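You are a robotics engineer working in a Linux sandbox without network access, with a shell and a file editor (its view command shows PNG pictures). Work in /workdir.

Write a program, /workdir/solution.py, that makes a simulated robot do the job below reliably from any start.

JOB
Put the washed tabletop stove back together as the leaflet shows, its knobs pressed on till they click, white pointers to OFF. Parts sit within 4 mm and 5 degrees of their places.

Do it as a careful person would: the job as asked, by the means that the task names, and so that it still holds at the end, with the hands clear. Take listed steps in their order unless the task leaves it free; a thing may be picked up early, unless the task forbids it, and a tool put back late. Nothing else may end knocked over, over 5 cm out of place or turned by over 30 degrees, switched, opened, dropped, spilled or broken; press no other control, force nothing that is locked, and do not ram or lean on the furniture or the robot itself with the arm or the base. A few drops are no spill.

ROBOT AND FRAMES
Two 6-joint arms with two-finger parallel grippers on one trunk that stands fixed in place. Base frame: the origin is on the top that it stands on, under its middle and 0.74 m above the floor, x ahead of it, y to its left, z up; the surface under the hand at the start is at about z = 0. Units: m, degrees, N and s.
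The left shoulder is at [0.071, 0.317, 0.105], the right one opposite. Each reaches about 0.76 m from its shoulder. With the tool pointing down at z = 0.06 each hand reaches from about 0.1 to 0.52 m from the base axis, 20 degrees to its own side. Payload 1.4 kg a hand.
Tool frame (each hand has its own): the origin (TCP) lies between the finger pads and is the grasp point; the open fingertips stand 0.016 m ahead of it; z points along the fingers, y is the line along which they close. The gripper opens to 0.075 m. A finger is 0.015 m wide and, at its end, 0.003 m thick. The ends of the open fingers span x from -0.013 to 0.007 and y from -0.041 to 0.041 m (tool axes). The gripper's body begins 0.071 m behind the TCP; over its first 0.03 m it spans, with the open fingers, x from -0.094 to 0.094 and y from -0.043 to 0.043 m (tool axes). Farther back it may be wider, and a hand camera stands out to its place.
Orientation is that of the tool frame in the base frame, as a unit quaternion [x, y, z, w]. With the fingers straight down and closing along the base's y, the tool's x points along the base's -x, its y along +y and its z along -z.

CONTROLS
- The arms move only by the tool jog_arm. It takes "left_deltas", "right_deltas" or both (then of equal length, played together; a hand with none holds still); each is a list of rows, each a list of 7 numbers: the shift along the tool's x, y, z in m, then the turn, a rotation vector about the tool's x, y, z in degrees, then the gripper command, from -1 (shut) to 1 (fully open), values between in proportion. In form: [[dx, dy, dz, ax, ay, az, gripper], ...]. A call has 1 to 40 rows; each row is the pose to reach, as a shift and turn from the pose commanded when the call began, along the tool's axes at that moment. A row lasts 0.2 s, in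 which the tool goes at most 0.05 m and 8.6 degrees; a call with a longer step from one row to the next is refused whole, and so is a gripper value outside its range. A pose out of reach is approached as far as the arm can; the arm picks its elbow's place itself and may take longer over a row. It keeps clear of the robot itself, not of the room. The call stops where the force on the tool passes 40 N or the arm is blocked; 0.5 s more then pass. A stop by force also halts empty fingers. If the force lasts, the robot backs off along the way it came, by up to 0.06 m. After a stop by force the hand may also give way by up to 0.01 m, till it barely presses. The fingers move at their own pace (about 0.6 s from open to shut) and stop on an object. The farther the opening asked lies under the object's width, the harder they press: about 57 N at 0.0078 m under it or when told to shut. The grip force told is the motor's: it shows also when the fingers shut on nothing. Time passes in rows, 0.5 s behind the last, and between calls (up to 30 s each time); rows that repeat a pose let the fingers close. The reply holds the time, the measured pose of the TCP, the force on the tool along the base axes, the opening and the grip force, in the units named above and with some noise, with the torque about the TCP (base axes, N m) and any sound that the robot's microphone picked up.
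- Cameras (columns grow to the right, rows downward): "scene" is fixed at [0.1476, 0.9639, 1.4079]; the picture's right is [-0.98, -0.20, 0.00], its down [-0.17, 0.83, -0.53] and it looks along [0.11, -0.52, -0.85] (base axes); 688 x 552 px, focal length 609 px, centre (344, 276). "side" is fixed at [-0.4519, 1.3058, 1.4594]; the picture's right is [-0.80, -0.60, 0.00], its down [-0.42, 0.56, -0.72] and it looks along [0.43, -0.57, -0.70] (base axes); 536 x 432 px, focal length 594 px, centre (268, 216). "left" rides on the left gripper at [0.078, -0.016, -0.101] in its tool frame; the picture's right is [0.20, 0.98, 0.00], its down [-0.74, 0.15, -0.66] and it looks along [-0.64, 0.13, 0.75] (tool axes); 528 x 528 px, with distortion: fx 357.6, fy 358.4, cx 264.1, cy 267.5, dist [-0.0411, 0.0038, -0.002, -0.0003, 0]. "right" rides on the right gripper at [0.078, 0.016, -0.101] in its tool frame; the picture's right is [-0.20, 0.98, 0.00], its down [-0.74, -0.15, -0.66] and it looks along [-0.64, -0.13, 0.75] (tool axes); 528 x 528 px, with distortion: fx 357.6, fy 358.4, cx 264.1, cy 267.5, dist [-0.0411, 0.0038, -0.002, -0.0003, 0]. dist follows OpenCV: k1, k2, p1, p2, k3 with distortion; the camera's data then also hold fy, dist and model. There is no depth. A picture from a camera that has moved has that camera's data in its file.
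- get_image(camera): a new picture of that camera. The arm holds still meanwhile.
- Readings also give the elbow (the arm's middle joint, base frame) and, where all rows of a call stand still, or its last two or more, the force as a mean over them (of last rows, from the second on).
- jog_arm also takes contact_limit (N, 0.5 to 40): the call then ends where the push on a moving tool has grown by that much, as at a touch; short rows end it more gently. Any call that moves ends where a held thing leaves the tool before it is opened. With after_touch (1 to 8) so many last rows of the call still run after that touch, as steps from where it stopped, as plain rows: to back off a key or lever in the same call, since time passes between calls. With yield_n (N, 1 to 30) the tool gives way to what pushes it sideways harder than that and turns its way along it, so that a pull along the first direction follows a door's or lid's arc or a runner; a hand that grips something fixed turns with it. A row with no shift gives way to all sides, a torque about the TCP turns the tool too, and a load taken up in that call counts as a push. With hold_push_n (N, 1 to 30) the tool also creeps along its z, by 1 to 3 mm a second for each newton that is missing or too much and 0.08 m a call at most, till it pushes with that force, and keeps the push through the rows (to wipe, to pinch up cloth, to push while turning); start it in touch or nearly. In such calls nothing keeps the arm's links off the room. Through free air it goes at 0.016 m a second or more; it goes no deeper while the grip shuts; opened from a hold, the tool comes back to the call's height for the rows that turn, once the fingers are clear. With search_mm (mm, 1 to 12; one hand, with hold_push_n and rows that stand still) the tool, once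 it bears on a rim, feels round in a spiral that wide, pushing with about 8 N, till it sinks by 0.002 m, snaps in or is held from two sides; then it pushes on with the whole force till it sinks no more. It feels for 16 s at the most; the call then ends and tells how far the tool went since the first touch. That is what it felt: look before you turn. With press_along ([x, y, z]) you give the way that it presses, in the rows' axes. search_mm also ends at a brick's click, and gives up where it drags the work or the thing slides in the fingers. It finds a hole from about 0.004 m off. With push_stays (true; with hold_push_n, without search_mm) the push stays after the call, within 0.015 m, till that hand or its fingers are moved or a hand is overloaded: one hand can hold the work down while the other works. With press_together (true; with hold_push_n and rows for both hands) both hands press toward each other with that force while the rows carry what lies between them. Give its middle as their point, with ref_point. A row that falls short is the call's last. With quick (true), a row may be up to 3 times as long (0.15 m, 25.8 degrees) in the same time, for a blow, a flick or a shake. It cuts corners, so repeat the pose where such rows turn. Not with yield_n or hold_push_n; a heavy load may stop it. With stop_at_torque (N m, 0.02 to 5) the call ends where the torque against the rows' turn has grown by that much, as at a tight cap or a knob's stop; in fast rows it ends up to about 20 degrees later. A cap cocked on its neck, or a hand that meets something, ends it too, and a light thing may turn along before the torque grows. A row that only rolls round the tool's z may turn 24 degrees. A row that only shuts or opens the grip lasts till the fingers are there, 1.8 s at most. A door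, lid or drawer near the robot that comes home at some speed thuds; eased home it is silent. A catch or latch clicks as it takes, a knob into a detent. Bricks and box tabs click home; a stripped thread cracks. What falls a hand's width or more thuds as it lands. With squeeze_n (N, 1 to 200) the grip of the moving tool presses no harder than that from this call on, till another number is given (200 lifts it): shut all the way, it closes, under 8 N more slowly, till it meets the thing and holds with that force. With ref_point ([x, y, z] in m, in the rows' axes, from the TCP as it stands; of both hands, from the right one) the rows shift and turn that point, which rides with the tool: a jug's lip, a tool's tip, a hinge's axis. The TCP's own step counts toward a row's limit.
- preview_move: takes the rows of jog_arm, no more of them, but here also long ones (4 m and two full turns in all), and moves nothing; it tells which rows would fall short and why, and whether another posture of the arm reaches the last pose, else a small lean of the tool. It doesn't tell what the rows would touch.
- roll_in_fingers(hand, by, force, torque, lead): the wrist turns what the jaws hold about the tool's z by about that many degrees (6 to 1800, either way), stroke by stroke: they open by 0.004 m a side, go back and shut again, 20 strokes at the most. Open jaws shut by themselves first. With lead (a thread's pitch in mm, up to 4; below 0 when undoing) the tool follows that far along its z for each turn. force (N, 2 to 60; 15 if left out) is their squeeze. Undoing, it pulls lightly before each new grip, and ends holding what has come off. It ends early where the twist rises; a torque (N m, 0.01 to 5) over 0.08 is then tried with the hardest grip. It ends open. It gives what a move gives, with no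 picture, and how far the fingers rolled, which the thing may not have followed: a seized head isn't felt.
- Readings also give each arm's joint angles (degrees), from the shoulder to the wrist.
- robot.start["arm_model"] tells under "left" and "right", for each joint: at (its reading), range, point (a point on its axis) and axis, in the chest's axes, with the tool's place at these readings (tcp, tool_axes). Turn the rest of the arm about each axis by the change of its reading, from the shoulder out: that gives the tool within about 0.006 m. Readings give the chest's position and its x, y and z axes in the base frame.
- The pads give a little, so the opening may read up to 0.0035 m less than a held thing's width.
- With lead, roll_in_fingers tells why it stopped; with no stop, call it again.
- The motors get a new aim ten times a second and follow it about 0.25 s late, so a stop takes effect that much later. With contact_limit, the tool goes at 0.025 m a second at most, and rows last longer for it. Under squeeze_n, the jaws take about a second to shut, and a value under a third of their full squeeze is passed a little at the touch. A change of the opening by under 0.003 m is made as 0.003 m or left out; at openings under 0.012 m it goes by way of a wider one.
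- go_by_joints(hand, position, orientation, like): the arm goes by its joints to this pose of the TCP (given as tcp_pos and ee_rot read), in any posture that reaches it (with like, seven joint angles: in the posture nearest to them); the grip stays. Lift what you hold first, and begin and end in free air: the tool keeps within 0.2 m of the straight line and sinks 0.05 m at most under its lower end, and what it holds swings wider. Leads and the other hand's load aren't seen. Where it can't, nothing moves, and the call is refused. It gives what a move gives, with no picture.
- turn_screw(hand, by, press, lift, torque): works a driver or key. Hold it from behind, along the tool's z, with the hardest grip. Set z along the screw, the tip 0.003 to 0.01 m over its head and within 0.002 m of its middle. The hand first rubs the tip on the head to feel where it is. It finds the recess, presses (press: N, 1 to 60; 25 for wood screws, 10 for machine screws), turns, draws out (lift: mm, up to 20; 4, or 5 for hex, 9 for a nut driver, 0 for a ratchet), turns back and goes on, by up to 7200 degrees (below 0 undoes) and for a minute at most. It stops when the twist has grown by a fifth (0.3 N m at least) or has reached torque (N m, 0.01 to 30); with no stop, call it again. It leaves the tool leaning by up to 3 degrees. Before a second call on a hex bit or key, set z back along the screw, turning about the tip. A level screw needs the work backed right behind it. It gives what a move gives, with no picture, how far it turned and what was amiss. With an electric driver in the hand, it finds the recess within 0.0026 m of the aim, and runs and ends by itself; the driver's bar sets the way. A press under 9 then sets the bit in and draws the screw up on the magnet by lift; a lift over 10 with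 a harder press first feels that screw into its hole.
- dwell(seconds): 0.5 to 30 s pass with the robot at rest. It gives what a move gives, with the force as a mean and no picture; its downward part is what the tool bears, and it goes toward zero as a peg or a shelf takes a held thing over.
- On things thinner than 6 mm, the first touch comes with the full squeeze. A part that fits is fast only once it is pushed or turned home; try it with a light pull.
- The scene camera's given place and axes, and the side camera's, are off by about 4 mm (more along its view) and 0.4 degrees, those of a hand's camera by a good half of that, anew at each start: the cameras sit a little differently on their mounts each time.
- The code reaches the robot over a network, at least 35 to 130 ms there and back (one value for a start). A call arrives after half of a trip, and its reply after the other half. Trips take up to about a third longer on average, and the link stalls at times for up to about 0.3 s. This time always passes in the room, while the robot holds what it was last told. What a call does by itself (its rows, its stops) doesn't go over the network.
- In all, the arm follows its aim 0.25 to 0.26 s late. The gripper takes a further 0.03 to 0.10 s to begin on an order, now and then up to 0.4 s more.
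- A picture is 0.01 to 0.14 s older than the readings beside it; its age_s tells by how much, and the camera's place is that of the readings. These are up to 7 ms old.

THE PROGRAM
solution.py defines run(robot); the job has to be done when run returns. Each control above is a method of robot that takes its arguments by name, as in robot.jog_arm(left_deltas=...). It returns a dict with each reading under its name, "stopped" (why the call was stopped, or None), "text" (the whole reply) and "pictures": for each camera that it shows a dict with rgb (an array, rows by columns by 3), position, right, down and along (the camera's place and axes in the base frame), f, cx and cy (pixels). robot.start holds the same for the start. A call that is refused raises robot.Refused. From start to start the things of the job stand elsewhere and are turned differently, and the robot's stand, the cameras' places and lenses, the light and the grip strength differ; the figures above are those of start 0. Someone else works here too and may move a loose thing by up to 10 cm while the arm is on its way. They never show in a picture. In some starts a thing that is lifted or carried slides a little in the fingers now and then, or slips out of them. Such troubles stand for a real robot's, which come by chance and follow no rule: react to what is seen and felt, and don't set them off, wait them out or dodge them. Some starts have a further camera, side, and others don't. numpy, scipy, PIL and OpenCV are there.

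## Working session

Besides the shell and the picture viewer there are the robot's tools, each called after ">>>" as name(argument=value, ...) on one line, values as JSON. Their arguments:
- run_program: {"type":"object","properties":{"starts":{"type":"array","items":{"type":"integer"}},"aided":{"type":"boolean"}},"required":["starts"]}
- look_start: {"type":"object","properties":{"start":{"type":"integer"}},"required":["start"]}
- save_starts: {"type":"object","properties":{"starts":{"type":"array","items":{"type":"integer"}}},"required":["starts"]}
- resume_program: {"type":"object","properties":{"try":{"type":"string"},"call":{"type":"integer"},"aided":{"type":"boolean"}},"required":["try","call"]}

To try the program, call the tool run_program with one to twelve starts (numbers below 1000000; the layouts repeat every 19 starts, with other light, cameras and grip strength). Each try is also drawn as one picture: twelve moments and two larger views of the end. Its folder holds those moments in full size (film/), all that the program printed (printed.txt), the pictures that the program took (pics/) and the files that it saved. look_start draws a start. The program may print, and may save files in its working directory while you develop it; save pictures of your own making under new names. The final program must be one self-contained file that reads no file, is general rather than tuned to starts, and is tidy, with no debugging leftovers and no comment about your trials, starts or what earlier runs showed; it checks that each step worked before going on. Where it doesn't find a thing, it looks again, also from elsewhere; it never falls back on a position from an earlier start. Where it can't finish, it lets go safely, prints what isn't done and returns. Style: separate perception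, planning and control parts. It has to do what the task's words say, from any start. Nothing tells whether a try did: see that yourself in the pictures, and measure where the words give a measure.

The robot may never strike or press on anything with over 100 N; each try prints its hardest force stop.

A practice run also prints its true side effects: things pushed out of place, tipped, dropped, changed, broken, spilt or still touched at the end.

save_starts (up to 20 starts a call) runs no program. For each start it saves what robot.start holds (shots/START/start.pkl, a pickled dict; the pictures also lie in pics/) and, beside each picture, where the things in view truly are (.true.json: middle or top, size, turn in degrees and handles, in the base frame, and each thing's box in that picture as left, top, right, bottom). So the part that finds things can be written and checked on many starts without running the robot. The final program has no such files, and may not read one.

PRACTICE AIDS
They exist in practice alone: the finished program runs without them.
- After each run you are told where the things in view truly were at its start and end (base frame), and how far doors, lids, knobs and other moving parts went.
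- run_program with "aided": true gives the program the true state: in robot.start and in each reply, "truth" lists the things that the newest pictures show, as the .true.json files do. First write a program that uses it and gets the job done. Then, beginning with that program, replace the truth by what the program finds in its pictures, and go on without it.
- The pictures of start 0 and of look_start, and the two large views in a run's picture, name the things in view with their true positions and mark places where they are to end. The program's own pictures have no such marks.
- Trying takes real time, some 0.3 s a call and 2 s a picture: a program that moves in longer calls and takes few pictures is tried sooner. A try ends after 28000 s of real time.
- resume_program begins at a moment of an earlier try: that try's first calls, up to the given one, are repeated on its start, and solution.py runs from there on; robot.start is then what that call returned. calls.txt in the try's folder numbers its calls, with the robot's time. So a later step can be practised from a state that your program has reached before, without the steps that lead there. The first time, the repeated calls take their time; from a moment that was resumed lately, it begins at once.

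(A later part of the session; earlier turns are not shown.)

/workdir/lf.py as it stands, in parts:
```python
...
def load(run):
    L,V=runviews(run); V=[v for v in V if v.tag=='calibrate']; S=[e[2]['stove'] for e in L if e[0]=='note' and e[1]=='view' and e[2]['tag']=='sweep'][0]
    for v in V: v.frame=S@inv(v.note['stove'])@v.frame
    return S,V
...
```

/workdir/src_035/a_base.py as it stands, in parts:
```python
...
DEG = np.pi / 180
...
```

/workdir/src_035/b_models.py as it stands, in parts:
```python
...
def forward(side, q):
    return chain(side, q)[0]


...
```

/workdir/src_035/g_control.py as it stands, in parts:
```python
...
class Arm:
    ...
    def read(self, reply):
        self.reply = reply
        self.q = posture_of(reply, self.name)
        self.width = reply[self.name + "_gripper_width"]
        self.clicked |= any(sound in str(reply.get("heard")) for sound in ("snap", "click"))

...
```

```bash
cd /workdir; P=runs/035_start587/pics; ls $P | grep png | awk -F_ '$1>=545 && $1<=620' | tr '\n' ' '; echo; for d in runs/03[015]_start* runs/029_start*; do awk '/ > wind guard/{f=1} / > knob/{f=0} f' $d/dev.txt | grep -E "both|Setback" | sed -E 's/ +/ /g' | awk -v d=${d#runs/} '/both/{prev=$0; getline nx; print d, prev; if (nx ~ /Setback/) print d, "     ", substr(nx,1,60); else if (nx ~ /both/) {print d, nx}}' ; done | grep -B1 "missed" | grep -v "^--" | cut -c1-140
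```

```text
556_left.png 558_left.png 559_right.png 578_left.png 580_left.png 581_right.png 586_left.png 588_left.png 589_right.png 610_left.png 612_left.png 613_right.png 618_left.png 620_left.png 
030_start507 711 both 0.5 [-7.9 2.2 -1.6 -0. 6.2 0.1] [-9.7 -8. 4.1 2.4 -1.6]
030_start507       711 Setback: the guard's second end missed its clip
030_start509 564 both 0.74 [ 0.4 -5.8 -3.8 -5.6 -0.4 0.9] [-0.8 8.3 0.9 1.3 20.3]
030_start509       564 Setback: the guard's second end missed its clip
030_start509 614 both 0.65 [-7.6 -0.8 -2.9 -1.8 5.9 -0.2] [-5.7 -7.2 0.8 -3.5 2.6]
030_start509       614 Setback: the guard's second end missed its clip
030_start509 689 both 0.68 [ 1.3 2.9 -4.1 2.1 -1.2 1.3] [-3.3 10.4 11. 22.7 -3. ]
030_start509       689 Setback: the guard's second end missed its clip
031_start513 602 both 0.78 [-1.2 -6.8 -5.6 -6.7 0.2 0.3] [ 1. 3.2 0.2 -1.1 27.5]
031_start513       602 Setback: the guard's second end missed its clip
031_start513 650 both 0.65 [ 5.4 -0.6 -6.5 -2. -2.4 1.7] [ 1.1 13.8 1.3 -1.8 1.8]
031_start513       650 Setback: the guard's second end missed its clip
031_start514 509 both 0.61 [-7.2 0.3 -4.3 -0.6 6.4 0.1] [-6.2 -5.7 1.1 -3. -4.2]
031_start514       509 Setback: the guard's second end missed its clip
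031_start514 614 both 0.57 [ 5.8 -0.5 2.4 -0.7 -6.1 -0.1] [ 8.1 6.7 0.5 -3.2 0.3]
031_start514       614 Setback: the guard's second end missed its clip
031_start518 601 both 0.52 [ 0.7 5.2 -3.6 2.1 -0.1 2. ] [ -3.9 8.1 5.7 6.9 -10.7]
031_start518       601 Setback: the guard's second end missed its clip
031_start522 488 both 0.68 [-6.1 0.4 -2.6 -0.6 4.8 0.3] [-5.5 -4.6 0.8 -2.5 -3.1]
031_start522       488 Setback: the guard's second end missed its clip
035_start571 567 both 0.65 [-1.4 -5.3 2.8 -5.8 -0.4 0.4] [-0.1 3.7 -0.2 0.1 27.2]
035_start571       567 Setback: the guard's second end missed its clip
035_start580 584 both 0.69 [-1.7 -5.4 -5.9 -5.5 0.4 1. ] [-0.7 6.4 0.7 0.7 20.6]
035_start580       584 Setback: the guard's second end missed its clip
035_start581 573 both 0.7 [ -0.1 -32.6 -6.4 -6.5 1.2 -0.5] [ 4.2 -1.1 -25.1 -2.7 27. ]
035_start581       573 Setback: the guard's second end missed its clip
035_start587 526 both 0.55 [-5.9 -1.3 -0.8 -1. 5.2 -0.4] [-3.6 -5.4 0.8 -1.7 -1.1]
035_start587       526 Setback: the guard's second end missed its clip
035_start587 664 both 0.56 [-4.1 5.3 2.9 3.8 1. -0. ] [-1.5 -3.1 7.9 24.1 -4.1]
035_start587       664 Setback: the guard's second end missed its clip
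035_start588 483 both 0.69 [-0.8 -6.4 2.1 -6.3 0. -0. ] [ 1.2 -2.2 -2.4 -2.3 28.1]
035_start588       483 Setback: the guard's second end missed its clip
029_start396 498 both 0.68 [-0.7 -5.9 -2.9 -6.1 -0.4 0.8] [ 0.2 7. 0.4 -0.1 25.1]
029_start396       498 Setback: the guard's second end missed its clip
```

```bash
cd /workdir; P=runs/035_start587/pics; python3 mont.py v/a.png 3 1.0 $P/578_left.png $P/580_left.png $P/581_right.png; grep -n "def guard_in_hand" -A45 src/d_parts.py; grep -n "def sight_guard" -B25 -A40 src/d_parts.py
```

```text
419:def guard_in_hand(views, frame, grip, end, covers):
420-    """The guard held at y = grip, where it may have sagged or turned, as views of its end at y = end show it."""
421-    for reach in (0.036, 0.12):
422-        searches = [swings(grip, 0.009, reach, 0.003), slides(0.03), swings(end, 0.004, 0.012),
423-                    swings(grip, 0.004, 0.006, 0.006), slides(0.01)]
424-        seen = sight_guard(views, GUARD.shape, frame, searches, covers)
425-        if seen.score > 0.45:
426-            break
427-    return seen
428-
429-
430-def print_match(views, frame, blur):
431-    """How well views agree on what is printed on the leaflet, if it stands at a pose."""
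432-    z, y = np.mgrid[0.04:0.25:0.003, -0.15:0.15:0.003]
433-    points = apply(frame @ LEAFLET_LEAN, np.stack([0 * y, y, z], -1))
434-    total = power = count = np.zeros(y.shape)
435-    for view in views:
436-        shown = view.shows(points).astype(np.float32)
437-        patch = view.sample(hues(view)["dark"], view.project(points)) * shown
438-        fine, coarse = (cv2.GaussianBlur(patch, (0, 0), size) / (cv2.GaussianBlur(shown, (0, 0), size) + 1e-4)
439-                        for size in (blur, 2 * blur + 2))
440-        detail = (fine - coarse) * shown
441-        total, power, count = total + detail, power + detail ** 2, count + shown
442-    return (total ** 2 - power).sum() / ((power * (count - 1)).sum() + 1e-9)
443-
444-
445-def find_leaflet(views):
446-    """The leaflet's pose from the stove, in views whose poses are taken from the stove."""
447-    frame = shift(0.19, 0, 0.003 - PLATE_HEIGHT)
448-    for blur, steps in ((2, np.arange(-6, 7)), (1, np.arange(-3, 4) / 2), (0.5, np.arange(-2, 3) / 5)):
449-        for moves in (pose(pos=np.outer(steps, [0.01, 0, 0])), pose(rot_z(steps * 2.5 * DEG))):
450-            frame = max(frame @ moves, key=functools.partial(print_match, views, blur=blur))
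451-    if print_match(views, frame, 1) < 0.6:
452-        return NEAREST_LEAFLET
453-    return best_move(views, LEAFLET_FACE, frame @ LEAFLET_LEAN, slides(0.07), [(CASING, np.eye(4))])
454-
455-
456-def overlap(a, b):
457-    if GUARD in (a.kind, b.kind):
458-        return a.kind is b.kind
459-    return norm(a.middle - b.middle) < 0.8 * (a.kind.radius + b.kind.radius)
460-
461-
462-def merit(thing):
463-    """How much a sighting counts against others of the same place."""
464-    return thing.score - max(thing.range - 0.25, 0) + 3 * thing.kind.radius + 0.25 * thing.kind.is_wide
368-    They take its farther end up to so far across and up or down, and its lower edge up to roll aside.
369-    """
370-    lever, centre = GUARD.radius + abs(pivot), shift(0, pivot, GUARD.height)
371-    across, up, roll = (grid.ravel() for grid in np.meshgrid(
372-        *(np.linspace(-reach, reach, 2 * round(reach / 0.0015) + 1) for reach in (across, up, roll))))
373-    return centre @ pose(rot_z(across / lever) @ rot_x(up / lever) @ rot_y(roll / GUARD.height)) @ inv(centre)
374-
375-
376-def slides(reach):
377-    """Shifts of a long thing along its length."""
378-    return pose(pos=np.outer(np.arange(-reach, reach, 0.001), [0, 1, 0]))
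379-
380-
381-def best_move(views, shape, frame, moves, covers):
382-    """The pose after that one of the moves which lays the most of a shape's edges on edges in the pictures."""
383-    trials, scores = frame @ moves, 0
384-    for view in views:
385-        points, normals = visible_edges(view, shape, frame, 0.003, covers)
386-        local = view.local(apply(trials @ inv(frame), points))
387-        found = view.lens.lookup(edge_directions(view), view.lens.pixels(local))
388-        along = (found * (normals @ [1, -1j]) ** 2).real
389-        scores = scores + ((along - 0.35) * view.lens.shows(local)) @ np.maximum(norm(points - view.eye), 0.2) ** -2
390-    return trials[np.argmax(scores)]
391-
392-
393:def sight_guard(views, shape, frame, searches, covers):
394-    """The guard as several views show a shape of it, after trying each set of moves in turn."""
395-    def measure(trial, width):
396-        return np.vstack([match_edges(view, *visible_edges(view, shape, trial, 0.003, covers), width)
397-                          for view in views])
398-
399-    for moves in searches:
400-        frame = best_move(views, shape, frame, moves, covers)
401-    spread = [0.002, 0.002, 0.0005, 0.002, 0.002, 0.01] if shape is TRIM else [0.002] * 3 + [0.01, 0.03, 0.01]
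402-    seen, _ = adjust(measure, frame, frame @ shift(z=GUARD.height), spread, (2.5, 1.5, 1.2, 1))
403-    return Thing(GUARD, seen, confirmed(measure(seen, 1.1), 1.1))
404-
405-
406-def standing_guard(views, frame, covers):
407-    """The guard in its holders, where its plate mirrors the board and only the trim can be made out."""
408-    line = [swings(end, 0.012, 0) for end in (GUARD.radius, -GUARD.radius)]
409-    return sight_guard(views, TRIM, frame, 2 * (line + [slides(0.06)]), covers)
410-
411-
412-def guard_on_stove(views, frame, covers):
413-    """The guard as it was let go: either end may be in its clip, on it or beside it."""
414-    line = [swings(end, 0.015, 0.03) for end in (GUARD.radius, -GUARD.radius)]
415-    searches = 2 * (line + [slides(0.015)]) + [swings(0, 0.0015, 0.003, 0.0045)]
416-    return sight_guard(views, GUARD.shape, frame, searches, covers)
417-
418-
419-def guard_in_hand(views, frame, grip, end, covers):
420-    """The guard held at y = grip, where it may have sagged or turned, as views of its end at y = end show it."""
421-    for reach in (0.036, 0.12):
422-        searches = [swings(grip, 0.009, reach, 0.003), slides(0.03), swings(end, 0.004, 0.012),
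423-                    swings(grip, 0.004, 0.006, 0.006), slides(0.01)]
424-        seen = sight_guard(views, GUARD.shape, frame, searches, covers)
425-        if seen.score > 0.45:
426-            break
427-    return seen
428-
429-
430-def print_match(views, frame, blur):
431-    """How well views agree on what is printed on the leaflet, if it stands at a pose."""
432-    z, y = np.mgrid[0.04:0.25:0.003, -0.15:0.15:0.003]
433-    points = apply(frame @ LEAFLET_LEAN, np.stack([0 * y, y, z], -1))
```

View /workdir/v/a.png

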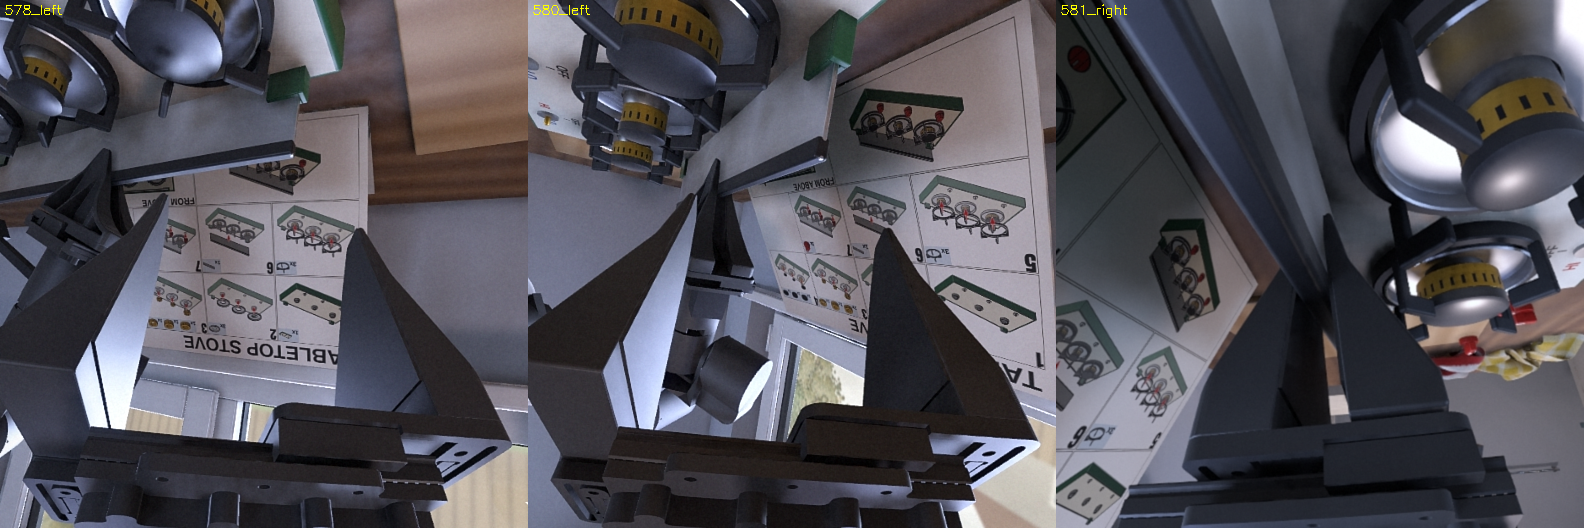

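```bash
cd /workdir; export OMP_NUM_THREADS=1; cat lib.py | head -70; python3 calls.py runs/035_start587 576 587; python3 calls.py runs/035_start587 635 648; grep -n "CLIP" src/*.py; grep -n "def joints" -A32 src/*.py | cut -d- -f3- ; grep -n "^def inverse" -A32 src/*.py | cut -d- -f3-; grep -n "JOINT_LOW" src/a_base.py
```

```text
import glob,sys,os,pickle,json,time
for _f in sorted(glob.glob('/workdir/src/[a-z]_*.py')): exec(compile(open(_f).read(),_f,'exec'))
from mont import mont
np.set_printoptions(precision=2,suppress=True,linewidth=180)
def bgr(a): return np.ascontiguousarray(a[...,::-1]).astype('u1')
def overlay(v,items,ctr=None,half=70,z=3,gam=0.75,col=(0,255,0),step=0.002):
    if ctr is None: x0=y0=0; size=tuple(int(k*z) for k in v.lens.size)
    else: x0,y0=(np.round(v.project(np.array(ctr)))-half).astype(int); size=(int(2*half*z),)*2
    A=np.array([[z,0,-(x0-0.5)*z-0.5],[0,z,-(y0-0.5)*z-0.5]],float)
    im=cv2.warpAffine(bgr((v.rgb/255.)**gam*255),A,size,flags=cv2.INTER_CUBIC)
    for it in items:
        P,_=visible_edges(v,it[0],it[1],step)
        for p in v.project(P)@A[:,:2].T+A[:,2]: cv2.circle(im,tuple(np.round(p).astype(int)),1 if z>1.5 else 0,it[2] if len(it)>2 else col,-1)
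    return im
def read_pose(d,h): return pose(Rotation.from_quat(d[h+'_ee_rot']).as_matrix(),d[h+'_tcp_pos'])
def oldlog(run):
    L=pickle.load(open(f'/workdir/runs/{run}/log.pkl','rb')); out=[]
    mounts={h:inv(read_pose(L[0],h))@camera_pose(L[0]['pics'][h]) for h in SIDE}
    for d in L:
        if 'left_tcp_pos' in d: last=d
        if d['kind']=='pic' and d['cam'] in SIDE:
            h=d['cam']; out.append((h,inverse(SIDE[h],read_pose(last,h)),d['pics'][h],last[h+'_gripper_width']))
    return L[0],mounts,out
def readlog(run):
    out=[]
    with open(glob.glob(f'/workdir/runs/{run}*')[0]+'/log.pk','rb') as f:
        while True:
            try: out.append(pickle.load(f))
            except Exception: return out
def decode(p): return {**p,'rgb':cv2.imdecode(p['rgb'],1)}
def truth_things(ts):
    out=[]
    for t in ts:
        for k in KINDS:
            if k.name in t['name']:
                yaw=(t['yaw']+(90 if k in(KNOB,GUARD) else 0))*DEG; th=Thing(k,pose(rot_z(yaw),np.array(t['centre'])-UP*k.height/2)); th.tilt=t['tilt']; out.append(th)
    return out
def shot(i):
    s=pickle.load(open(f'/workdir/shots/{i}/start.pkl','rb')); ts={}
    for f in glob.glob(f'/workdir/shots/{i}/pics/*.true.json'):
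        for t in json.load(open(f))['things']: ts[t['name'],tuple(t['centre'])]=t
    return s,list(ts.values())
def true_stove(ts):
    t=[t for t in ts if 'tabletop stove' in t['name']][0]; return pose(rot_z((t['yaw']+90)*DEG),[*t['centre'][:2],PLATE_HEIGHT])@shift(-0.007)
def dataset(run):
    L=readlog(run); cal=[e[2] for e in L if e[0]=='note' and e[1]=='cal'][0]; V=[]; ts={}
    for e in L:
        if e[0]=='get_image' or e[0]=='start':
            for t in e[2].get('truth',[]): ts[t['name'],tuple(t['centre'])]=t
        if e[0]=='get_image': last=e[2]
        if e[0]=='note' and e[1]=='view':
            n=e[2]; h=n['arm']; p=decode(last['pictures'][h]); m=ArmModel(SIDE[h],cal['mounts'][h],cal['errors'][h])
            v=View(p,Lens(p,m.mount,n['width']),n['frame']); v.tag=n['tag']; v.arm=h; V.append(v)
    ts=list(ts.values()); fix=cal['stove']@inv(true_stove(ts)); th=truth_things(ts)
    for t in th: t.frame=(fix if run.startswith('008') else shift(*(cal['stove']-true_stove(ts))[:3,3]))@t.frame
    return cal,V,th
RUNS=['008_start3']+[f'009_start{i}' for i in (39,40,42,43,47,53)]
def runviews(run):
    L=readlog(run); V=[]; s=L[0][2]
    for e in L:
        if e[0]=='get_image': last=e[2]
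        if e[0]=='note' and e[1]=='view':
            n=e[2]; h=n['arm']; p=decode(last['pictures'][h]); v=View(p,Lens(p,n['mount'],n['width']),n['frame']); v.note=n; v.n=n['n']; v.tag=n['tag']; v.arm=h; v.truth=last.get('truth'); V.append(v)
    return L,V
KN={k.name:k for k in KINDS}
def believed(v): return [Thing(KN[k],f,seat=s) for k,f,s in v.note['things']]
def showviews(spec,z=0.75,cols=4,out='v/a.png'):
    ims=[]
    for run,ns in spec:
        L,V=runviews(run)
src/b_models.py:137:BURNER_PITCH, BURNER_X, STEM_X, CLIP_X = 0.1456, 0.018, -0.0783, 0.0936
src/b_models.py:142:CLIP = Shape(boxes=[(0, -5.8, -2.1, -14.3, 11.5, 0, 24.8), (0, 2.1, 5.8, -14.3, 11.5, 0, 24.8),
src/b_models.py:147:            + [(CLIP, shift(CLIP_X, 0.19)), (CLIP, pose(rot_z(np.pi), (CLIP_X, -0.19, 0)))])
src/b_models.py:148:CLIP_VIEW = np.array([CLIP_X - 0.01, 0.18, 0.05])    # a camera aimed here sees the left clip and the guard's end
src/b_models.py:241:GUARD = Kind("wind guard", "guard", Shape(boxes=GUARD_BOXES), 0.2, 0.075, 2, [shift(CLIP_X)], 0.025)
src/i_job.py:284:        views = shop.look_twice(shop.other(arm), apply(shop.stove, CLIP_VIEW * [1, first, 1]), distance, alone=False)
src/b_models.py:117:    def joints(self, tool):
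        """Readings for tool poses, and how far each is from a limit or from full stretch."""
        q = inverse(self.side, inv(self.base) @ tool)
        q = q - self.bend(q - self.errors[5:11])
        slack = FULL_STRETCH - np.hypot(*wrist_place(self.side, tool)[3:])
        return q, np.minimum(joint_room(q), slack / (2 * MM) * DEG)

    def camera(self, q, read_camera):
        mount = inv(forward(self.side, q)) @ read_camera
        return self.tool(q) @ mount @ inv(self.nominal_mount) @ self.mount


def finger_points(opening, sign, across=2):
    """Points on the inner and outer face of one finger."""
    return np.array([[x, sign * (opening / 2 + y), z] for z, back, thickness in FINGER
                     for x in np.linspace(back, FINGER_FRONT, across) for y in (0, thickness)])


# The stove's frame: middle of its top plate, x to the back, z up.
PLATE_HEIGHT, PLATE_DEPTH, PLATE_WIDTH = 0.056, 0.2012, 0.452
BURNER_PITCH, BURNER_X, STEM_X, CLIP_X = 0.1456, 0.018, -0.0783, 0.0936
BURNERS = {"large": 1, "small": 0, "medium": -1}
POSTS = {size: Shape([(0, 18.5, 0, 12), (bore, bore + 1.75, 12, 22)])
         for size, bore in (("large", 13.95), ("small", 6.35), ("medium", 9.7))}
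STEM = Shape([(0, 11, 0, 2.9), (0, 2.9, 2.9, 10.6)])
CLIP = Shape(boxes=[(0, -5.8, -2.1, -14.3, 11.5, 0, 24.8), (0, 2.1, 5.8, -14.3, 11.5, 0, 24.8),
                    (0, -5.8, 5.8, 11.5, 15.4, 0, 24.8)])
CASING = Shape(boxes=[(0, -105, 105, -230, 230, -56, 0)])
FITTINGS = ([(POSTS[size], shift(BURNER_X, k * BURNER_PITCH)) for size, k in BURNERS.items()]
            + [(STEM, shift(STEM_X, k * BURNER_PITCH)) for k in BURNERS.values()]
            + [(CLIP, shift(CLIP_X, 0.19)), (CLIP, pose(rot_z(np.pi), (CLIP_X, -0.19, 0)))])
CLIP_VIEW = np.array([CLIP_X - 0.01, 0.18, 0.05])    # a camera aimed here sees the left clip and the guard's end

src/b_models.py:55:def inverse(side, tool):
    """Joint angles for tool poses; NaN where a pose is out of reach."""
    turret, rest, pitch, out, up = wrist_place(side, tool)
    fore = norm(FOREARM)
    cosine = (out ** 2 + up ** 2 - UPPER_ARM ** 2 - fore ** 2) / (2 * UPPER_ARM * fore)
    bend = np.arccos(np.where(abs(cosine) <= 1, cosine, np.nan))
    shoulder = np.arctan2(out, up) - np.arctan2(fore * np.sin(bend), UPPER_ARM + fore * cosine)
    elbow = bend + np.arctan2(-FOREARM[0], FOREARM[2])
    return np.stack([turret, shoulder, elbow, pitch - shoulder - elbow,
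                     np.arcsin(np.clip(-rest[..., 1, 2], -1, 1)),
                     np.arctan2(rest[..., 1, 0], rest[..., 1, 1])], -1)


def joint_room(q):
    """How far a posture is from a joint limit or from having its wrist over the base; negative beyond."""
    upper, fore, wrist = np.moveaxis(np.cumsum(q[..., 1:4], -1), -1, 0)
    out = (SHOULDER_OFFSET + UPPER_ARM * np.sin(upper) + FOREARM[0] * np.cos(fore)
           + FOREARM[2] * np.sin(fore) + WRIST_LINK * np.sin(wrist))
    room = np.minimum(q - JOINT_LOW, JOINT_HIGH - q).min(-1)
    return np.nan_to_num(np.minimum(room, (out - 0.06) / 0.3), nan=-1.0)


def sag(side, q, centre):
    """How far the joints give under the guard's weight, when its centre is at a point of the tool frame."""
    tool, points, axes = chain(side, q)
    levers = (np.cross(apply(tool, [centre]) - points, -UP) * axes).sum(-1)
    return levers * np.array([2, 2, 2, 16, 16, 16]) * DEG


def gravity_torque(side, q):
    tool, points, axes = chain(side, q)
    masses = [(1, 1.3, (points[..., 1, :] + points[..., 2, :]) / 2),
              (2, 1.0, (points[..., 2, :] + points[..., 3, :]) / 2),Traceback (most recent call last):
  File "/workdir/calls.py", line 8, in <module>
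    L,R=calls(sys.argv[1])
        ~~~~~^^^^^^^^^^^^^
  File "/workdir/calls.py", line 3, in calls
    L=readlog(run); n=0; R={}
  File "/workdir/lib.py", line 26, in readlog
    with open(glob.glob(f'/workdir/runs/{run}*')[0]+'/log.pk','rb') as f:
              ~~~~~~~~~~~~~~~~~~~~~~~~~~~~~~~~~~^^^
IndexError: list index out of range
Traceback (most recent call last):
  File "/workdir/calls.py", line 8, in <module>
    L,R=calls(sys.argv[1])
        ~~~~~^^^^^^^^^^^^^
  File "/workdir/calls.py", line 3, in calls
    L=readlog(run); n=0; R={}
  File "/workdir/lib.py", line 26, in readlog
    with open(glob.glob(f'/workdir/runs/{run}*')[0]+'/log.pk','rb') as f:
              ~~~~~~~~~~~~~~~~~~~~~~~~~~~~~~~~~~^^^
IndexError: list index out of range
```

```bash
cd /workdir; export OMP_NUM_THREADS=1; python3 calls.py 035_start587 576 587 | cut -c1-170; python3 calls.py 035_start587 635 647| cut -c1-170; grep -n "JOINT_LOW\b.*=\|JOINT_HIGH.*=" src/*.py; grep -n "^GUARD_BOXES" -A4 src/b_models.py; grep -n "^TRIM" src/b_models.py;  cat dev.py
```

```text
576 jog_arm right 4 [334.6  95.9 157.9] [ 55.2  32.5  56.8  64.1  -8.7 -34.4] [7.7, 8.2, 1.4] 0.0067 None 
577 jog_arm right 4 [341.4  91.  162.6] [ 54.1  33.5  53.9  66.6  -9.3 -35.4] [-6.7, -8.5, -7.3] 0.0067 None 
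578 jog_arm right 4 [335.1  95.8 155.3] [ 55.4  32.8  56.9  64.2  -8.1 -34.8] [8.8, 8.3, 2.3] 0.0067 None 
579 jog_arm right 4 [335.8  96.5 149.2] [ 55.5  34.7  54.8  65.8  -7.6 -34.7] [-4.6, -5.5, -5.9] 0.0067 None 
580 jog_arm left 10 [237.6 291.2 226.8] [ 17.9 -38.2 111.4  75.   31.3  38.8] [0.4, -0.5, 2.0] 0.0749 None 
581 img {'camera': 'left'}
582 jog_arm left 8 [272.2 306.5 192.3] [ 28.7 -26.3 115.6  75.3  48.   68.9] [0.8, -1.1, 1.0] 0.0749 None 
583 img {'camera': 'left'}
584 img {'camera': 'right'}
585 jog_arm right 4 [351.1 106.7 152.5] [ 55.1  43.5  38.8  74.4  -7.  -37.3] [1.2, 1.8, 0.5] 0.0067 None stopped in row 4 (right hand): the force on the tool passed 
586 jog_arm left 22 [123.8 537.1 203. ] [74.9 -8.6 93.9 78.2  0.1  0.4] [-0.2, -0.9, -0.7] 0.0749 None 
587 go_by_joints right 0 [349.8 105.3 148.5] [ 55.1  43.4  39.8  74.2  -7.1 -37.3] [3.2, 4.3, 1.2] 0.0067 None 
635 jog_arm right 4 [335.5  99.3 163.2] [ 56.6  38.   45.8  72.1  -4.8 -33.5] [8.2, 10.6, 2.8] 0.0067 None 
636 jog_arm right 4 [341.9  99.9 160.3] [ 55.9  40.2  42.6  73.7  -5.3 -34.7] [-6.7, -8.7, -7.9] 0.0067 None 
637 jog_arm right 4 [337.3 102.  151.2] [ 56.7  39.6  45.7  71.7  -4.6 -33.8] [8.3, 9.9, 2.6] 0.0067 None 
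638 jog_arm left 6 [234.5 291.2 227.7] [ 16.4 -38.3 110.7  75.6  29.1  37. ] [0.4, -1.7, 1.5] 0.0749 None 
639 img {'camera': 'left'}
640 jog_arm left 11 [270.1 306.9 193.5] [ 28.6 -27.  115.5  75.6  47.3  68.8] [-0.5, 0.0, 1.2] 0.0749 None 
641 img {'camera': 'left'}
642 img {'camera': 'right'}
643 jog_arm right 4 [356.3 135.4 167.9] [ 57.   47.1  30.3  73.1  -4.5 -33.6] [-5.0, -10.0, -10.5] 0.0067 None 
644 jog_arm right 4 [339.6 122.7 166.5] [ 57.6  44.4  34.5  75.   -4.6 -32.3] [3.7, 4.5, -0.1] 0.0067 None 
645 jog_arm right 4 [328.9 113.1 151.4] [ 57.5  43.3  39.1  75.4  -6.5 -32.2] [-5.1, -7.5, -8.2] 0.0067 None 
646 jog_arm right 4 [327.6 119.  161.8] [ 58.7  43.3  37.   75.5  -4.2 -31.3] [-1.9, -4.4, -7.1] 0.0067 None 
647 jog_arm right 4 [330.9 112.2 150.9] [ 57.2  43.   39.7  74.9  -6.7 -32.9] [0.8, 2.4, -1.1] 0.0067 None 
src/b_models.py:6:JOINT_LOW = np.array([-148, -88, 18, -88, -88, -118]) * DEG
src/b_models.py:7:JOINT_HIGH = np.array([148, 118, 175, 88, 88, 118]) * DEG
240:GUARD_BOXES = [(0, -1, 1, -200, 200, 0, 67), (0, -4, 4, -200, 200, 67, 75)]
241-GUARD = Kind("wind guard", "guard", Shape(boxes=GUARD_BOXES), 0.2, 0.075, 2, [shift(CLIP_X)], 0.025)
242-TRIM = Shape(boxes=GUARD_BOXES[1:])
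243-POINTER = (0, 1.9, 13.8, -1.7, 1.7, 25, 25.5)
244-KNOB = Kind("knob", "knob", Shape([(0, 16.1, 0, 8.9)], [(0, -14.6, 14.6, -5.4, 5.4, 8.9, 25), POINTER]),
242:TRIM = Shape(boxes=GUARD_BOXES[1:])


# ---------------------------------------------------------------- dev logging
import pickle as _pk, time as _tm, sys as _sys, traceback as _tb
class _Log:
    def __init__(s, r):
        s.r = r; s.start = r.start; s.Refused = r.Refused; s.f = open('log.pk', 'wb'); s.n = 0; s.truth = r.start.get('truth'); s.put('start', {}, r.start); s.clock = 0
    def put(s, name, kw, rep):
        d = dict(rep); d['pictures'] = {k: {**p, 'rgb': cv2.imencode('.png', p['rgb'])[1]} for k, p in rep.get('pictures', {}).items()}
        _pk.dump((name, kw, d), s.f); s.f.flush()
    def note(s, name, **kw): _pk.dump(('note', name, kw), s.f); s.f.flush()
    def __getattr__(s, name):
        def call(**kw):
            if _tm.process_time() > 1100: raise RuntimeError('dev cpu cap')
            try: rep = getattr(s.r, name)(**kw)
            except s.r.Refused as e: print('REFUSED', name, str(e)[:200]); _pk.dump(('refused', kw, str(e)), s.f); raise
            s.n += 1; s.put(name, kw, rep); s.truth = rep.get('truth', s.truth); s.clock = rep.get('clock', s.clock)
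            if rep.get('stopped'): print('  STOP', s.n, rep['stopped'])
            return rep
        return call
def _instrument(robot,job):
    w=job.shop; g=globals(); pic=w.picture; trk=g['track']; reh=Arm.rehearse; run_=Arm.run
    def picture(arm,*a,**k):
        v=pic(arm,*a,**k); v.n=robot.n; robot.note('view',frame=v.frame,arm=arm.name,width=arm.width,mount=w.model(arm).mount,tool=w.tool(arm),stove=w.stove,n=robot.n,tag=_sys._getframe(1).f_code.co_name,things=[(t.kind.name,t.frame,t.seat) for t in w.things]); return v
    def track(view,kind,frame,*a,**k):
        r=trk(view,kind,frame,*a,**k); robot.note('track',n=view.n,kind=kind.name,prior=frame,frame=r.frame,score=r.score,tag=_sys._getframe(1).f_code.co_name); return r
    def run(s,rows,**k):
        r=run_(s,rows,**k); robot.note('run',n=robot.n,arm=s.name,last=np.array(rows)[-1],q=s.q,tag=_sys._getframe(1).f_code.co_name); return r
    def rehearse(s,path,gate,tol,*a):
        robot.note('rehearse',n=robot.n,arm=s.name,path=path,gate=gate,tol=tol); return reh(s,path,gate,tol,*a)
    w.picture=picture; g['track']=track; Arm.rehearse=rehearse; Arm.run=run
def show(f):
    return (to_vector(f) * ([1e3] * 3 + [1 / DEG] * 3)).round(1)
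```

```bash
cd /workdir; export OMP_NUM_THREADS=1; cat > t5.py <<'E'
from lib import *
def stream(run):
    with open(glob.glob(f'/workdir/runs/{run}*')[0]+'/log.pk','rb') as f:
        while True:
            try: yield pickle.load(f)
            except Exception: return
if __name__=='__main__':
  for e in stream('035_start587'):
    if e[0]=='note' and e[1]=='run' and e[2]['arm']=='right' and (e[2]['n'] in range(514,522) or e[2]['n'] in range(574,587) or e[2]['n'] in range(632,648)or e[2]['n'] in range(496,508)):
        n=e[2]; print(n['n'],n['tag'],(n['last']/DEG).round(1),((n['last']-n['q'])/DEG).round(1),((forward(-1,n['last'])-forward(-1,n['q']))[:3,3]*1e3).round(1))
E
python3 t5.py; sed -n 85,116p src/b_models.py; sed -n 1,22p src/b_models.py
```

```text
496 stroke [ 55.   29.3  60.8  62.7  -9.3 -34.5] [ 0.5 -0.4 -0.   1.1  0.4  0.5] [-5.9 -2.   1.4]
497 stroke [ 53.6  33.   56.8  64.9  -9.6 -35.6] [-0.2  1.4 -1.2  1.5  0.3 -0.1] [ 1.2 -2.4 -6.4]
498 stroke [ 55.2  29.7  60.5  62.9  -8.9 -34.3] [ 0.6 -1.1  0.7  0.4  0.2  0.7] [-6.7 -1.4  4.2]
499 stroke [ 54.4  32.6  58.5  62.9  -8.4 -35.2] [ 0.1  1.8 -1.5  0.9  0.6  0.1] [ 2.3  1.4 -7.1]
505 stroke [ 55.8  37.9  49.5  69.4  -6.9 -33.8] [ 0.2  1.1 -0.7  1.   0.5  0.6] [-1.3 -0.9 -6.7]
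506 stroke [ 56.4  34.4  53.6  66.7  -7.1 -32.7] [ 0.4 -1.   0.8  0.2 -0.2  0.7] [-5.5 -1.2  3.3]
507 stroke [ 55.1  36.8  51.6  67.8  -8.2 -34.7] [-0.3  1.2 -0.4  0.6 -0.8 -0.2] [ 0.3 -0.7 -8. ]
514 stroke [ 55.8  31.4  59.9  61.8  -8.4 -32.6] [ 0.4 -0.8  0.5  0.1 -0.   1.1] [-5.3 -0.3  3.4]
515 stroke [ 54.6  33.4  59.   62.4  -9.6 -35.3] [-0.2  0.9 -0.1  0.7 -0.7 -0.3] [-1.  -1.3 -7.8]
516 stroke [ 55.6  30.8  61.3  60.7  -8.7 -32.5] [ 0.4 -1.   1.  -0.1 -0.1  1.3] [-5.7 -0.6  2.5]
517 stroke [ 54.5  32.7  60.4  61.3  -9.9 -35.3] [-0.2  1.1 -0.6  1.1 -0.8 -0.6] [-0.9 -1.2 -6.9]
518 stroke [ 55.5  30.1  62.7  59.5  -8.9 -32.4] [ 0.4 -0.9  0.8  0.4  0.   1.8] [-6.8 -2.1  1.9]
519 stroke [ 54.3  32.2  61.7  60.3 -10.3 -35.5] [-0.3  1.3 -0.6  1.4 -0.9 -0.6] [-0.9 -2.2 -8.7]
520 stroke [ 54.4  29.1  67.1  55.9 -10.4 -33.6] [-0.1 -0.5  0.2  0.8 -0.7  1. ] [-4.6 -2.6  1.2]
521 stroke [ 54.1  28.   70.8  53.1 -10.8 -33.8] [-0.1 -0.2  0.8  0.6 -0.5  0.9] [-4.1 -4.2 -3.8]
574 stroke [ 55.4  31.6  57.6  64.8  -9.  -34.1] [ 0.6 -0.3 -0.1  1.1  0.3  0.6] [-6.2 -1.3  1.7]
575 stroke [ 53.6  34.7  52.8  68.1  -9.9 -35.8] [-0.4  1.3 -1.2  1.5 -0.3 -0.3] [ 1.1 -2.7 -6.2]
576 stroke [ 55.6  31.9  57.3  65.   -8.7 -34.1] [ 0.4 -0.5  0.4  0.9  0.   0.3] [-6.  -2.7  0.6]
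577 stroke [ 53.7  35.2  52.2  68.5  -9.6 -35.9] [-0.4  1.7 -1.6  1.8 -0.3 -0.5] [ 1.5 -2.4 -7. ]
578 stroke [ 55.7  32.3  57.   65.3  -8.4 -34.1] [ 0.4 -0.4  0.1  1.1 -0.3  0.6] [-6.8 -2.1  1.4]
579 stroke [ 55.6  36.2  53.4  67.7  -7.3 -34.3] [ 0.1  1.5 -1.4  1.8  0.3  0.3] [-1.8 -1.8 -6.9]
585 stroke [ 55.5  47.7  32.4  81.9  -8.9 -35.2] [ 0.4  4.2 -6.4  7.5 -1.9  2. ] [-16.2  -4.8 -10. ]
632 stroke [ 55.3  40.2  43.1  74.4  -6.1 -34.9] [-0.4  0.8 -0.   1.   0.  -0.3] [ 1.1 -4.6 -7.4]
633 stroke [ 56.8  36.6  47.2  72.2  -5.4 -33.2] [ 0.5 -1.3  1.2  0.4  0.2  0.3] [-6.6 -3.   4.1]
634 stroke [ 55.5  40.7  42.7  74.7  -5.8 -34.8] [-0.3  0.8 -0.1  1.2 -0.  -0.4] [-0.2 -4.5 -7.4]
635 stroke [ 57.1  36.8  47.2  72.4  -5.1 -33.3] [ 0.5 -1.2  1.4  0.3 -0.3  0.2] [-7.8 -2.3  2.3]
636 stroke [ 55.7  41.   42.5  74.9  -5.6 -34.7] [-0.2  0.7 -0.1  1.1 -0.2 -0. ] [-1.1 -3.9 -6.7]
637 stroke [ 57.1  38.9  46.   72.5  -4.4 -33.5] [ 0.4 -0.7  0.3  0.8  0.2  0.3] [-4.8 -2.3  3.5]
643 stroke [ 57.3  47.4  31.   81.8  -5.3 -33. ] [ 0.3  0.3  0.7  8.7 -0.7  0.6] [-24.4 -28.2 -16.4]
644 stroke [ 58.   42.9  36.8  78.4  -4.7 -31.8] [ 0.3 -1.5  2.3  3.5 -0.1  0.5] [-14.2 -16.1  -3.7]
645 stroke [ 57.6  43.   39.4  78.4  -6.8 -32.5] [ 0.1 -0.3  0.4  3.  -0.3 -0.2] [ -8.6 -10.4  -2.3]
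646 stroke [ 59.1  43.2  37.2  78.8  -3.6 -30.7] [ 0.4 -0.1  0.1  3.3  0.5  0.5] [ -9.4 -10.9  -3.3]
647 stroke [ 57.   43.1  39.6  77.8  -7.2 -33.3] [-0.2  0.1 -0.1  2.9 -0.5 -0.4] [-5.7 -9.9 -3.1]
    tool, points, axes = chain(side, q)
    masses = [(1, 1.3, (points[..., 1, :] + points[..., 2, :]) / 2),
              (2, 1.0, (points[..., 2, :] + points[..., 3, :]) / 2),
              (3, 0.4, points[..., 4, :]),
              (5, 0.7, points[..., 4, :] + tool[..., :3, :3] @ [0.01, 0, 0.06])]
    return sum((np.cross(centre[..., None, :] - points, -9.81 * mass * UP) * axes).sum(-1)
               * (np.arange(6) <= link) for link, mass, centre in masses)


class ArmModel:
    """Where hand and camera really are for given joint readings.

    Its errors: base shift and tilt (5), joint zeros (6), joint flex per N m (6), camera mount (6).
    """
    USUAL = np.r_[0.012, 0, -0.002, 0, -0.8 * DEG, np.array([0, 0, -0.4, 2.5, 0.8, 1]) * DEG,
                  np.array([0, 0.06, 0.19, 0.53, 1.8, 3.8]) * DEG, np.zeros(6)]
    SPREAD = np.r_[0.012, 0.005, 0.005, 0.3 * DEG, 0.7 * DEG,
                   np.array([0.8, 0.6, 0.8, 2.5, 2, 2.5]) * DEG,
                   np.array([0.01, 0.04, 0.08, 0.3, 0.8, 1.5]) * DEG, 0.002, 0.002, 0.0035, [0.2 * DEG] * 3]

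    def __init__(self, side, mount, errors=USUAL):
        self.side, self.nominal_mount, self.errors = side, mount, np.array(errors)
        foot = shift(*arm_base(side))
        self.base = foot @ from_vector(np.r_[errors[:5], 0]) @ inv(foot)
        self.mount = mount @ from_vector(errors[17:])

    def bend(self, q):
        return self.errors[5:11] + self.errors[11:17] * gravity_torque(self.side, q)

    def tool(self, q):
        return self.base @ forward(self.side, q + self.bend(q))



# ======================================================================
# Models: the arms, the stove and its parts
# ======================================================================
JOINT_LOW = np.array([-148, -88, 18, -88, -88, -118]) * DEG
JOINT_HIGH = np.array([148, 118, 175, 88, 88, 118]) * DEG
SHOULDER_OFFSET, UPPER_ARM, WRIST_LINK = 0.02, 0.264, 0.0742
FULL_STRETCH = 0.519    # from shoulder to wrist
FOREARM = np.array([-0.0604, 0.0, 0.2449])
HAND = np.array([0.044, 0.0, 0.1665])
FULL_OPENING = 0.075
# A finger from its tip backwards: tool z, x of its back edge, thickness.
FINGER = np.array([[16, -5, 2], [8, -11, 3.5], [0, -17, 5], [-10, -28, 6.5], [-20, -40, 11],
                   [-30, -57, 15], [-40, -80, 19], [-55, -98, 24], [-71, -98, 24]]) * MM
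FINGER_FRONT = 6 * MM
FINGERTIPS = np.array([[5.7, 39.6, 16], [5.7, -39.6, 16]]) * MM


def arm_base(side):
    return np.array([0.06, 0.3 * side, 0.105])
```

```bash
cd /workdir; export OMP_NUM_THREADS=1; cat > t6.py <<'E'
from t5 import *
out=[]
for d in sorted(glob.glob('runs/029_start*')+glob.glob('runs/03[015]_start*')):
    run=d[5:]; V=[]
    if not os.path.exists(d+'/log.pk'): continue
    txt=open(d+'/dev.txt').read().split('\n')
    with open(d+'/log.pk','rb') as f:
        while True:
            try: e=pickle.load(f)
            except Exception: break
            if e[0]=='get_image': last=e[2]
            if e[0]=='note' and e[1]=='view':
                n=e[2]; V=V[-2:]+[(n,last['pictures'][n['arm']])]
                if n['tag']=='watch':
                    lines=[l for l in txt if l.startswith('%d '%n['n'])]
                    out.append((run,n['n'],list(V),lines))
pickle.dump(out,open('watches.pkl','wb')); print(len(out))
E
time python3 t6.py; ls -la watches.pkl; grep -n "^def adjust" -A28 src/c_vision.py; grep -n "^def confirmed" -A10 src/c_vision.py;  grep -n "^def match_edges" -A28 src/c_vision.py; grep -n "^def rests_at" -A16 src/d_parts.py
```

```text
211
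-rw-r--r-- 1 agent agent 254354301 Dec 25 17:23 watches.pkl
147:def adjust(measure, expected, pivot, spread, widths, start=None):
148-    """Fit a pose to what measure(pose, width) finds, by robust Gauss-Newton steps.
149-
150-    The pose may differ from the expected one by a shift and turn of the given spread in the
151-    pivot's frame. Returns the pose and the information that the measurements hold on those six.
152-    """
153-    prior = np.diag(1 / np.asarray(spread) ** 2)
154-    twist = np.zeros(6) if start is None else to_vector(inv(pivot) @ start @ inv(expected) @ pivot)
155-    for width in widths:
156-        moved = pivot @ from_vector(twist)
157-        found = measure(moved @ inv(pivot) @ expected, width)
158-        slopes, offsets = found[:, 3:6], found[:, 6]
159-        rows = np.c_[slopes @ pivot[:3, :3], np.cross(found[:, :3] - moved[:3, 3], slopes) @ pivot[:3, :3]]
160-        step, scale = np.zeros(6), 1.5 * width
161-        for _ in range(5):
162-            weights = found[:, 7] / (1 + ((offsets - rows @ step) / scale) ** 2) / (1.5 * width) ** 2
163-            information = rows.T @ (rows * weights[:, None])
164-            step = np.linalg.solve(information + prior, rows.T @ (weights * offsets) - prior @ twist)
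165-            scale = max(0.5 * width, 0.6 * scale)
166-        twist = twist + step
167-    return pivot @ from_vector(twist) @ inv(pivot) @ expected, information
168-
169-
170-# ----------------------------------------------------------------------
171-# The stove
172-# ----------------------------------------------------------------------
173-@functools.lru_cache(None)
174-def word_template(word, cell):
175-    fine = cell / MM / 8
135:def match_edges(view, points, normals, width):
136-    """Rows of (point, slope, offset in pixels, weight) for the image edges near model edges."""
137-    if not len(points):
138-        return np.zeros((0, 8))
139-    colours, steps = profiles(view, points, normals, np.ceil(2 * width) + 2)
140-    change = colours[:, 2:] - colours[:, :-2]
141-    grey = change.mean(2)
142-    response = np.sqrt(grey ** 2 + 4 * change.var(2))
143-    offsets, heights = best_peak(response, steps[1:-1], width)
144-    return np.c_[points, view.slopes(points, normals), offsets, np.clip((heights - 2) / 6, 0, 1)]
145-
146-
147-def adjust(measure, expected, pivot, spread, widths, start=None):
148-    """Fit a pose to what measure(pose, width) finds, by robust Gauss-Newton steps.
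149-
150-    The pose may differ from the expected one by a shift and turn of the given spread in the
151-    pivot's frame. Returns the pose and the information that the measurements hold on those six.
152-    """
153-    prior = np.diag(1 / np.asarray(spread) ** 2)
154-    twist = np.zeros(6) if start is None else to_vector(inv(pivot) @ start @ inv(expected) @ pivot)
155-    for width in widths:
156-        moved = pivot @ from_vector(twist)
157-        found = measure(moved @ inv(pivot) @ expected, width)
158-        slopes, offsets = found[:, 3:6], found[:, 6]
159-        rows = np.c_[slopes @ pivot[:3, :3], np.cross(found[:, :3] - moved[:3, 3], slopes) @ pivot[:3, :3]]
160-        step, scale = np.zeros(6), 1.5 * width
161-        for _ in range(5):
162-            weights = found[:, 7] / (1 + ((offsets - rows @ step) / scale) ** 2) / (1.5 * width) ** 2
163-            information = rows.T @ (rows * weights[:, None])
330:def rests_at(seen, target, slack):
331-    """Whether a part that has been seen lies at a pose as far as a picture can tell, and no more than slack aside."""
332-    off = inv(target) @ seen.frame
333-    if seen.kind is GUARD:
334-        ends = np.array([[0, y, GUARD.height] for y in (-0.19, 0.19)])
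335-        moved = apply(off, ends) - ends
336-        return seen.score > 0.45 and (abs(moved) < [0.0065, 0.006, 0.012]).all() and np.ptp(moved[:, 0]) < slack
337-    turned = abs(yaw_of(off)) > 4.5 * DEG and seen.kind.turns
338-    return (seen.score > 0.45 and norm(off[:2, 3]) < slack and abs(off[2, 3]) < HOME
339-            and tilt_of(off) < 4.5 * DEG and not turned)
340-
341-
342-def sight_seat(view, kind, seat, covers):
343-    """A seat's pose as a view shows what the part goes onto there; None if that isn't there."""
344-    shape, place = kind.guide
345-    middle = (seat @ place)[:3, 3]
346-    covers = [body for body in covers if body[0] is not shape or norm(body[1][:3, 3] - middle) > 0.02]
real	0m5.262s
user	0m1.307s
sys	0m2.056s
```

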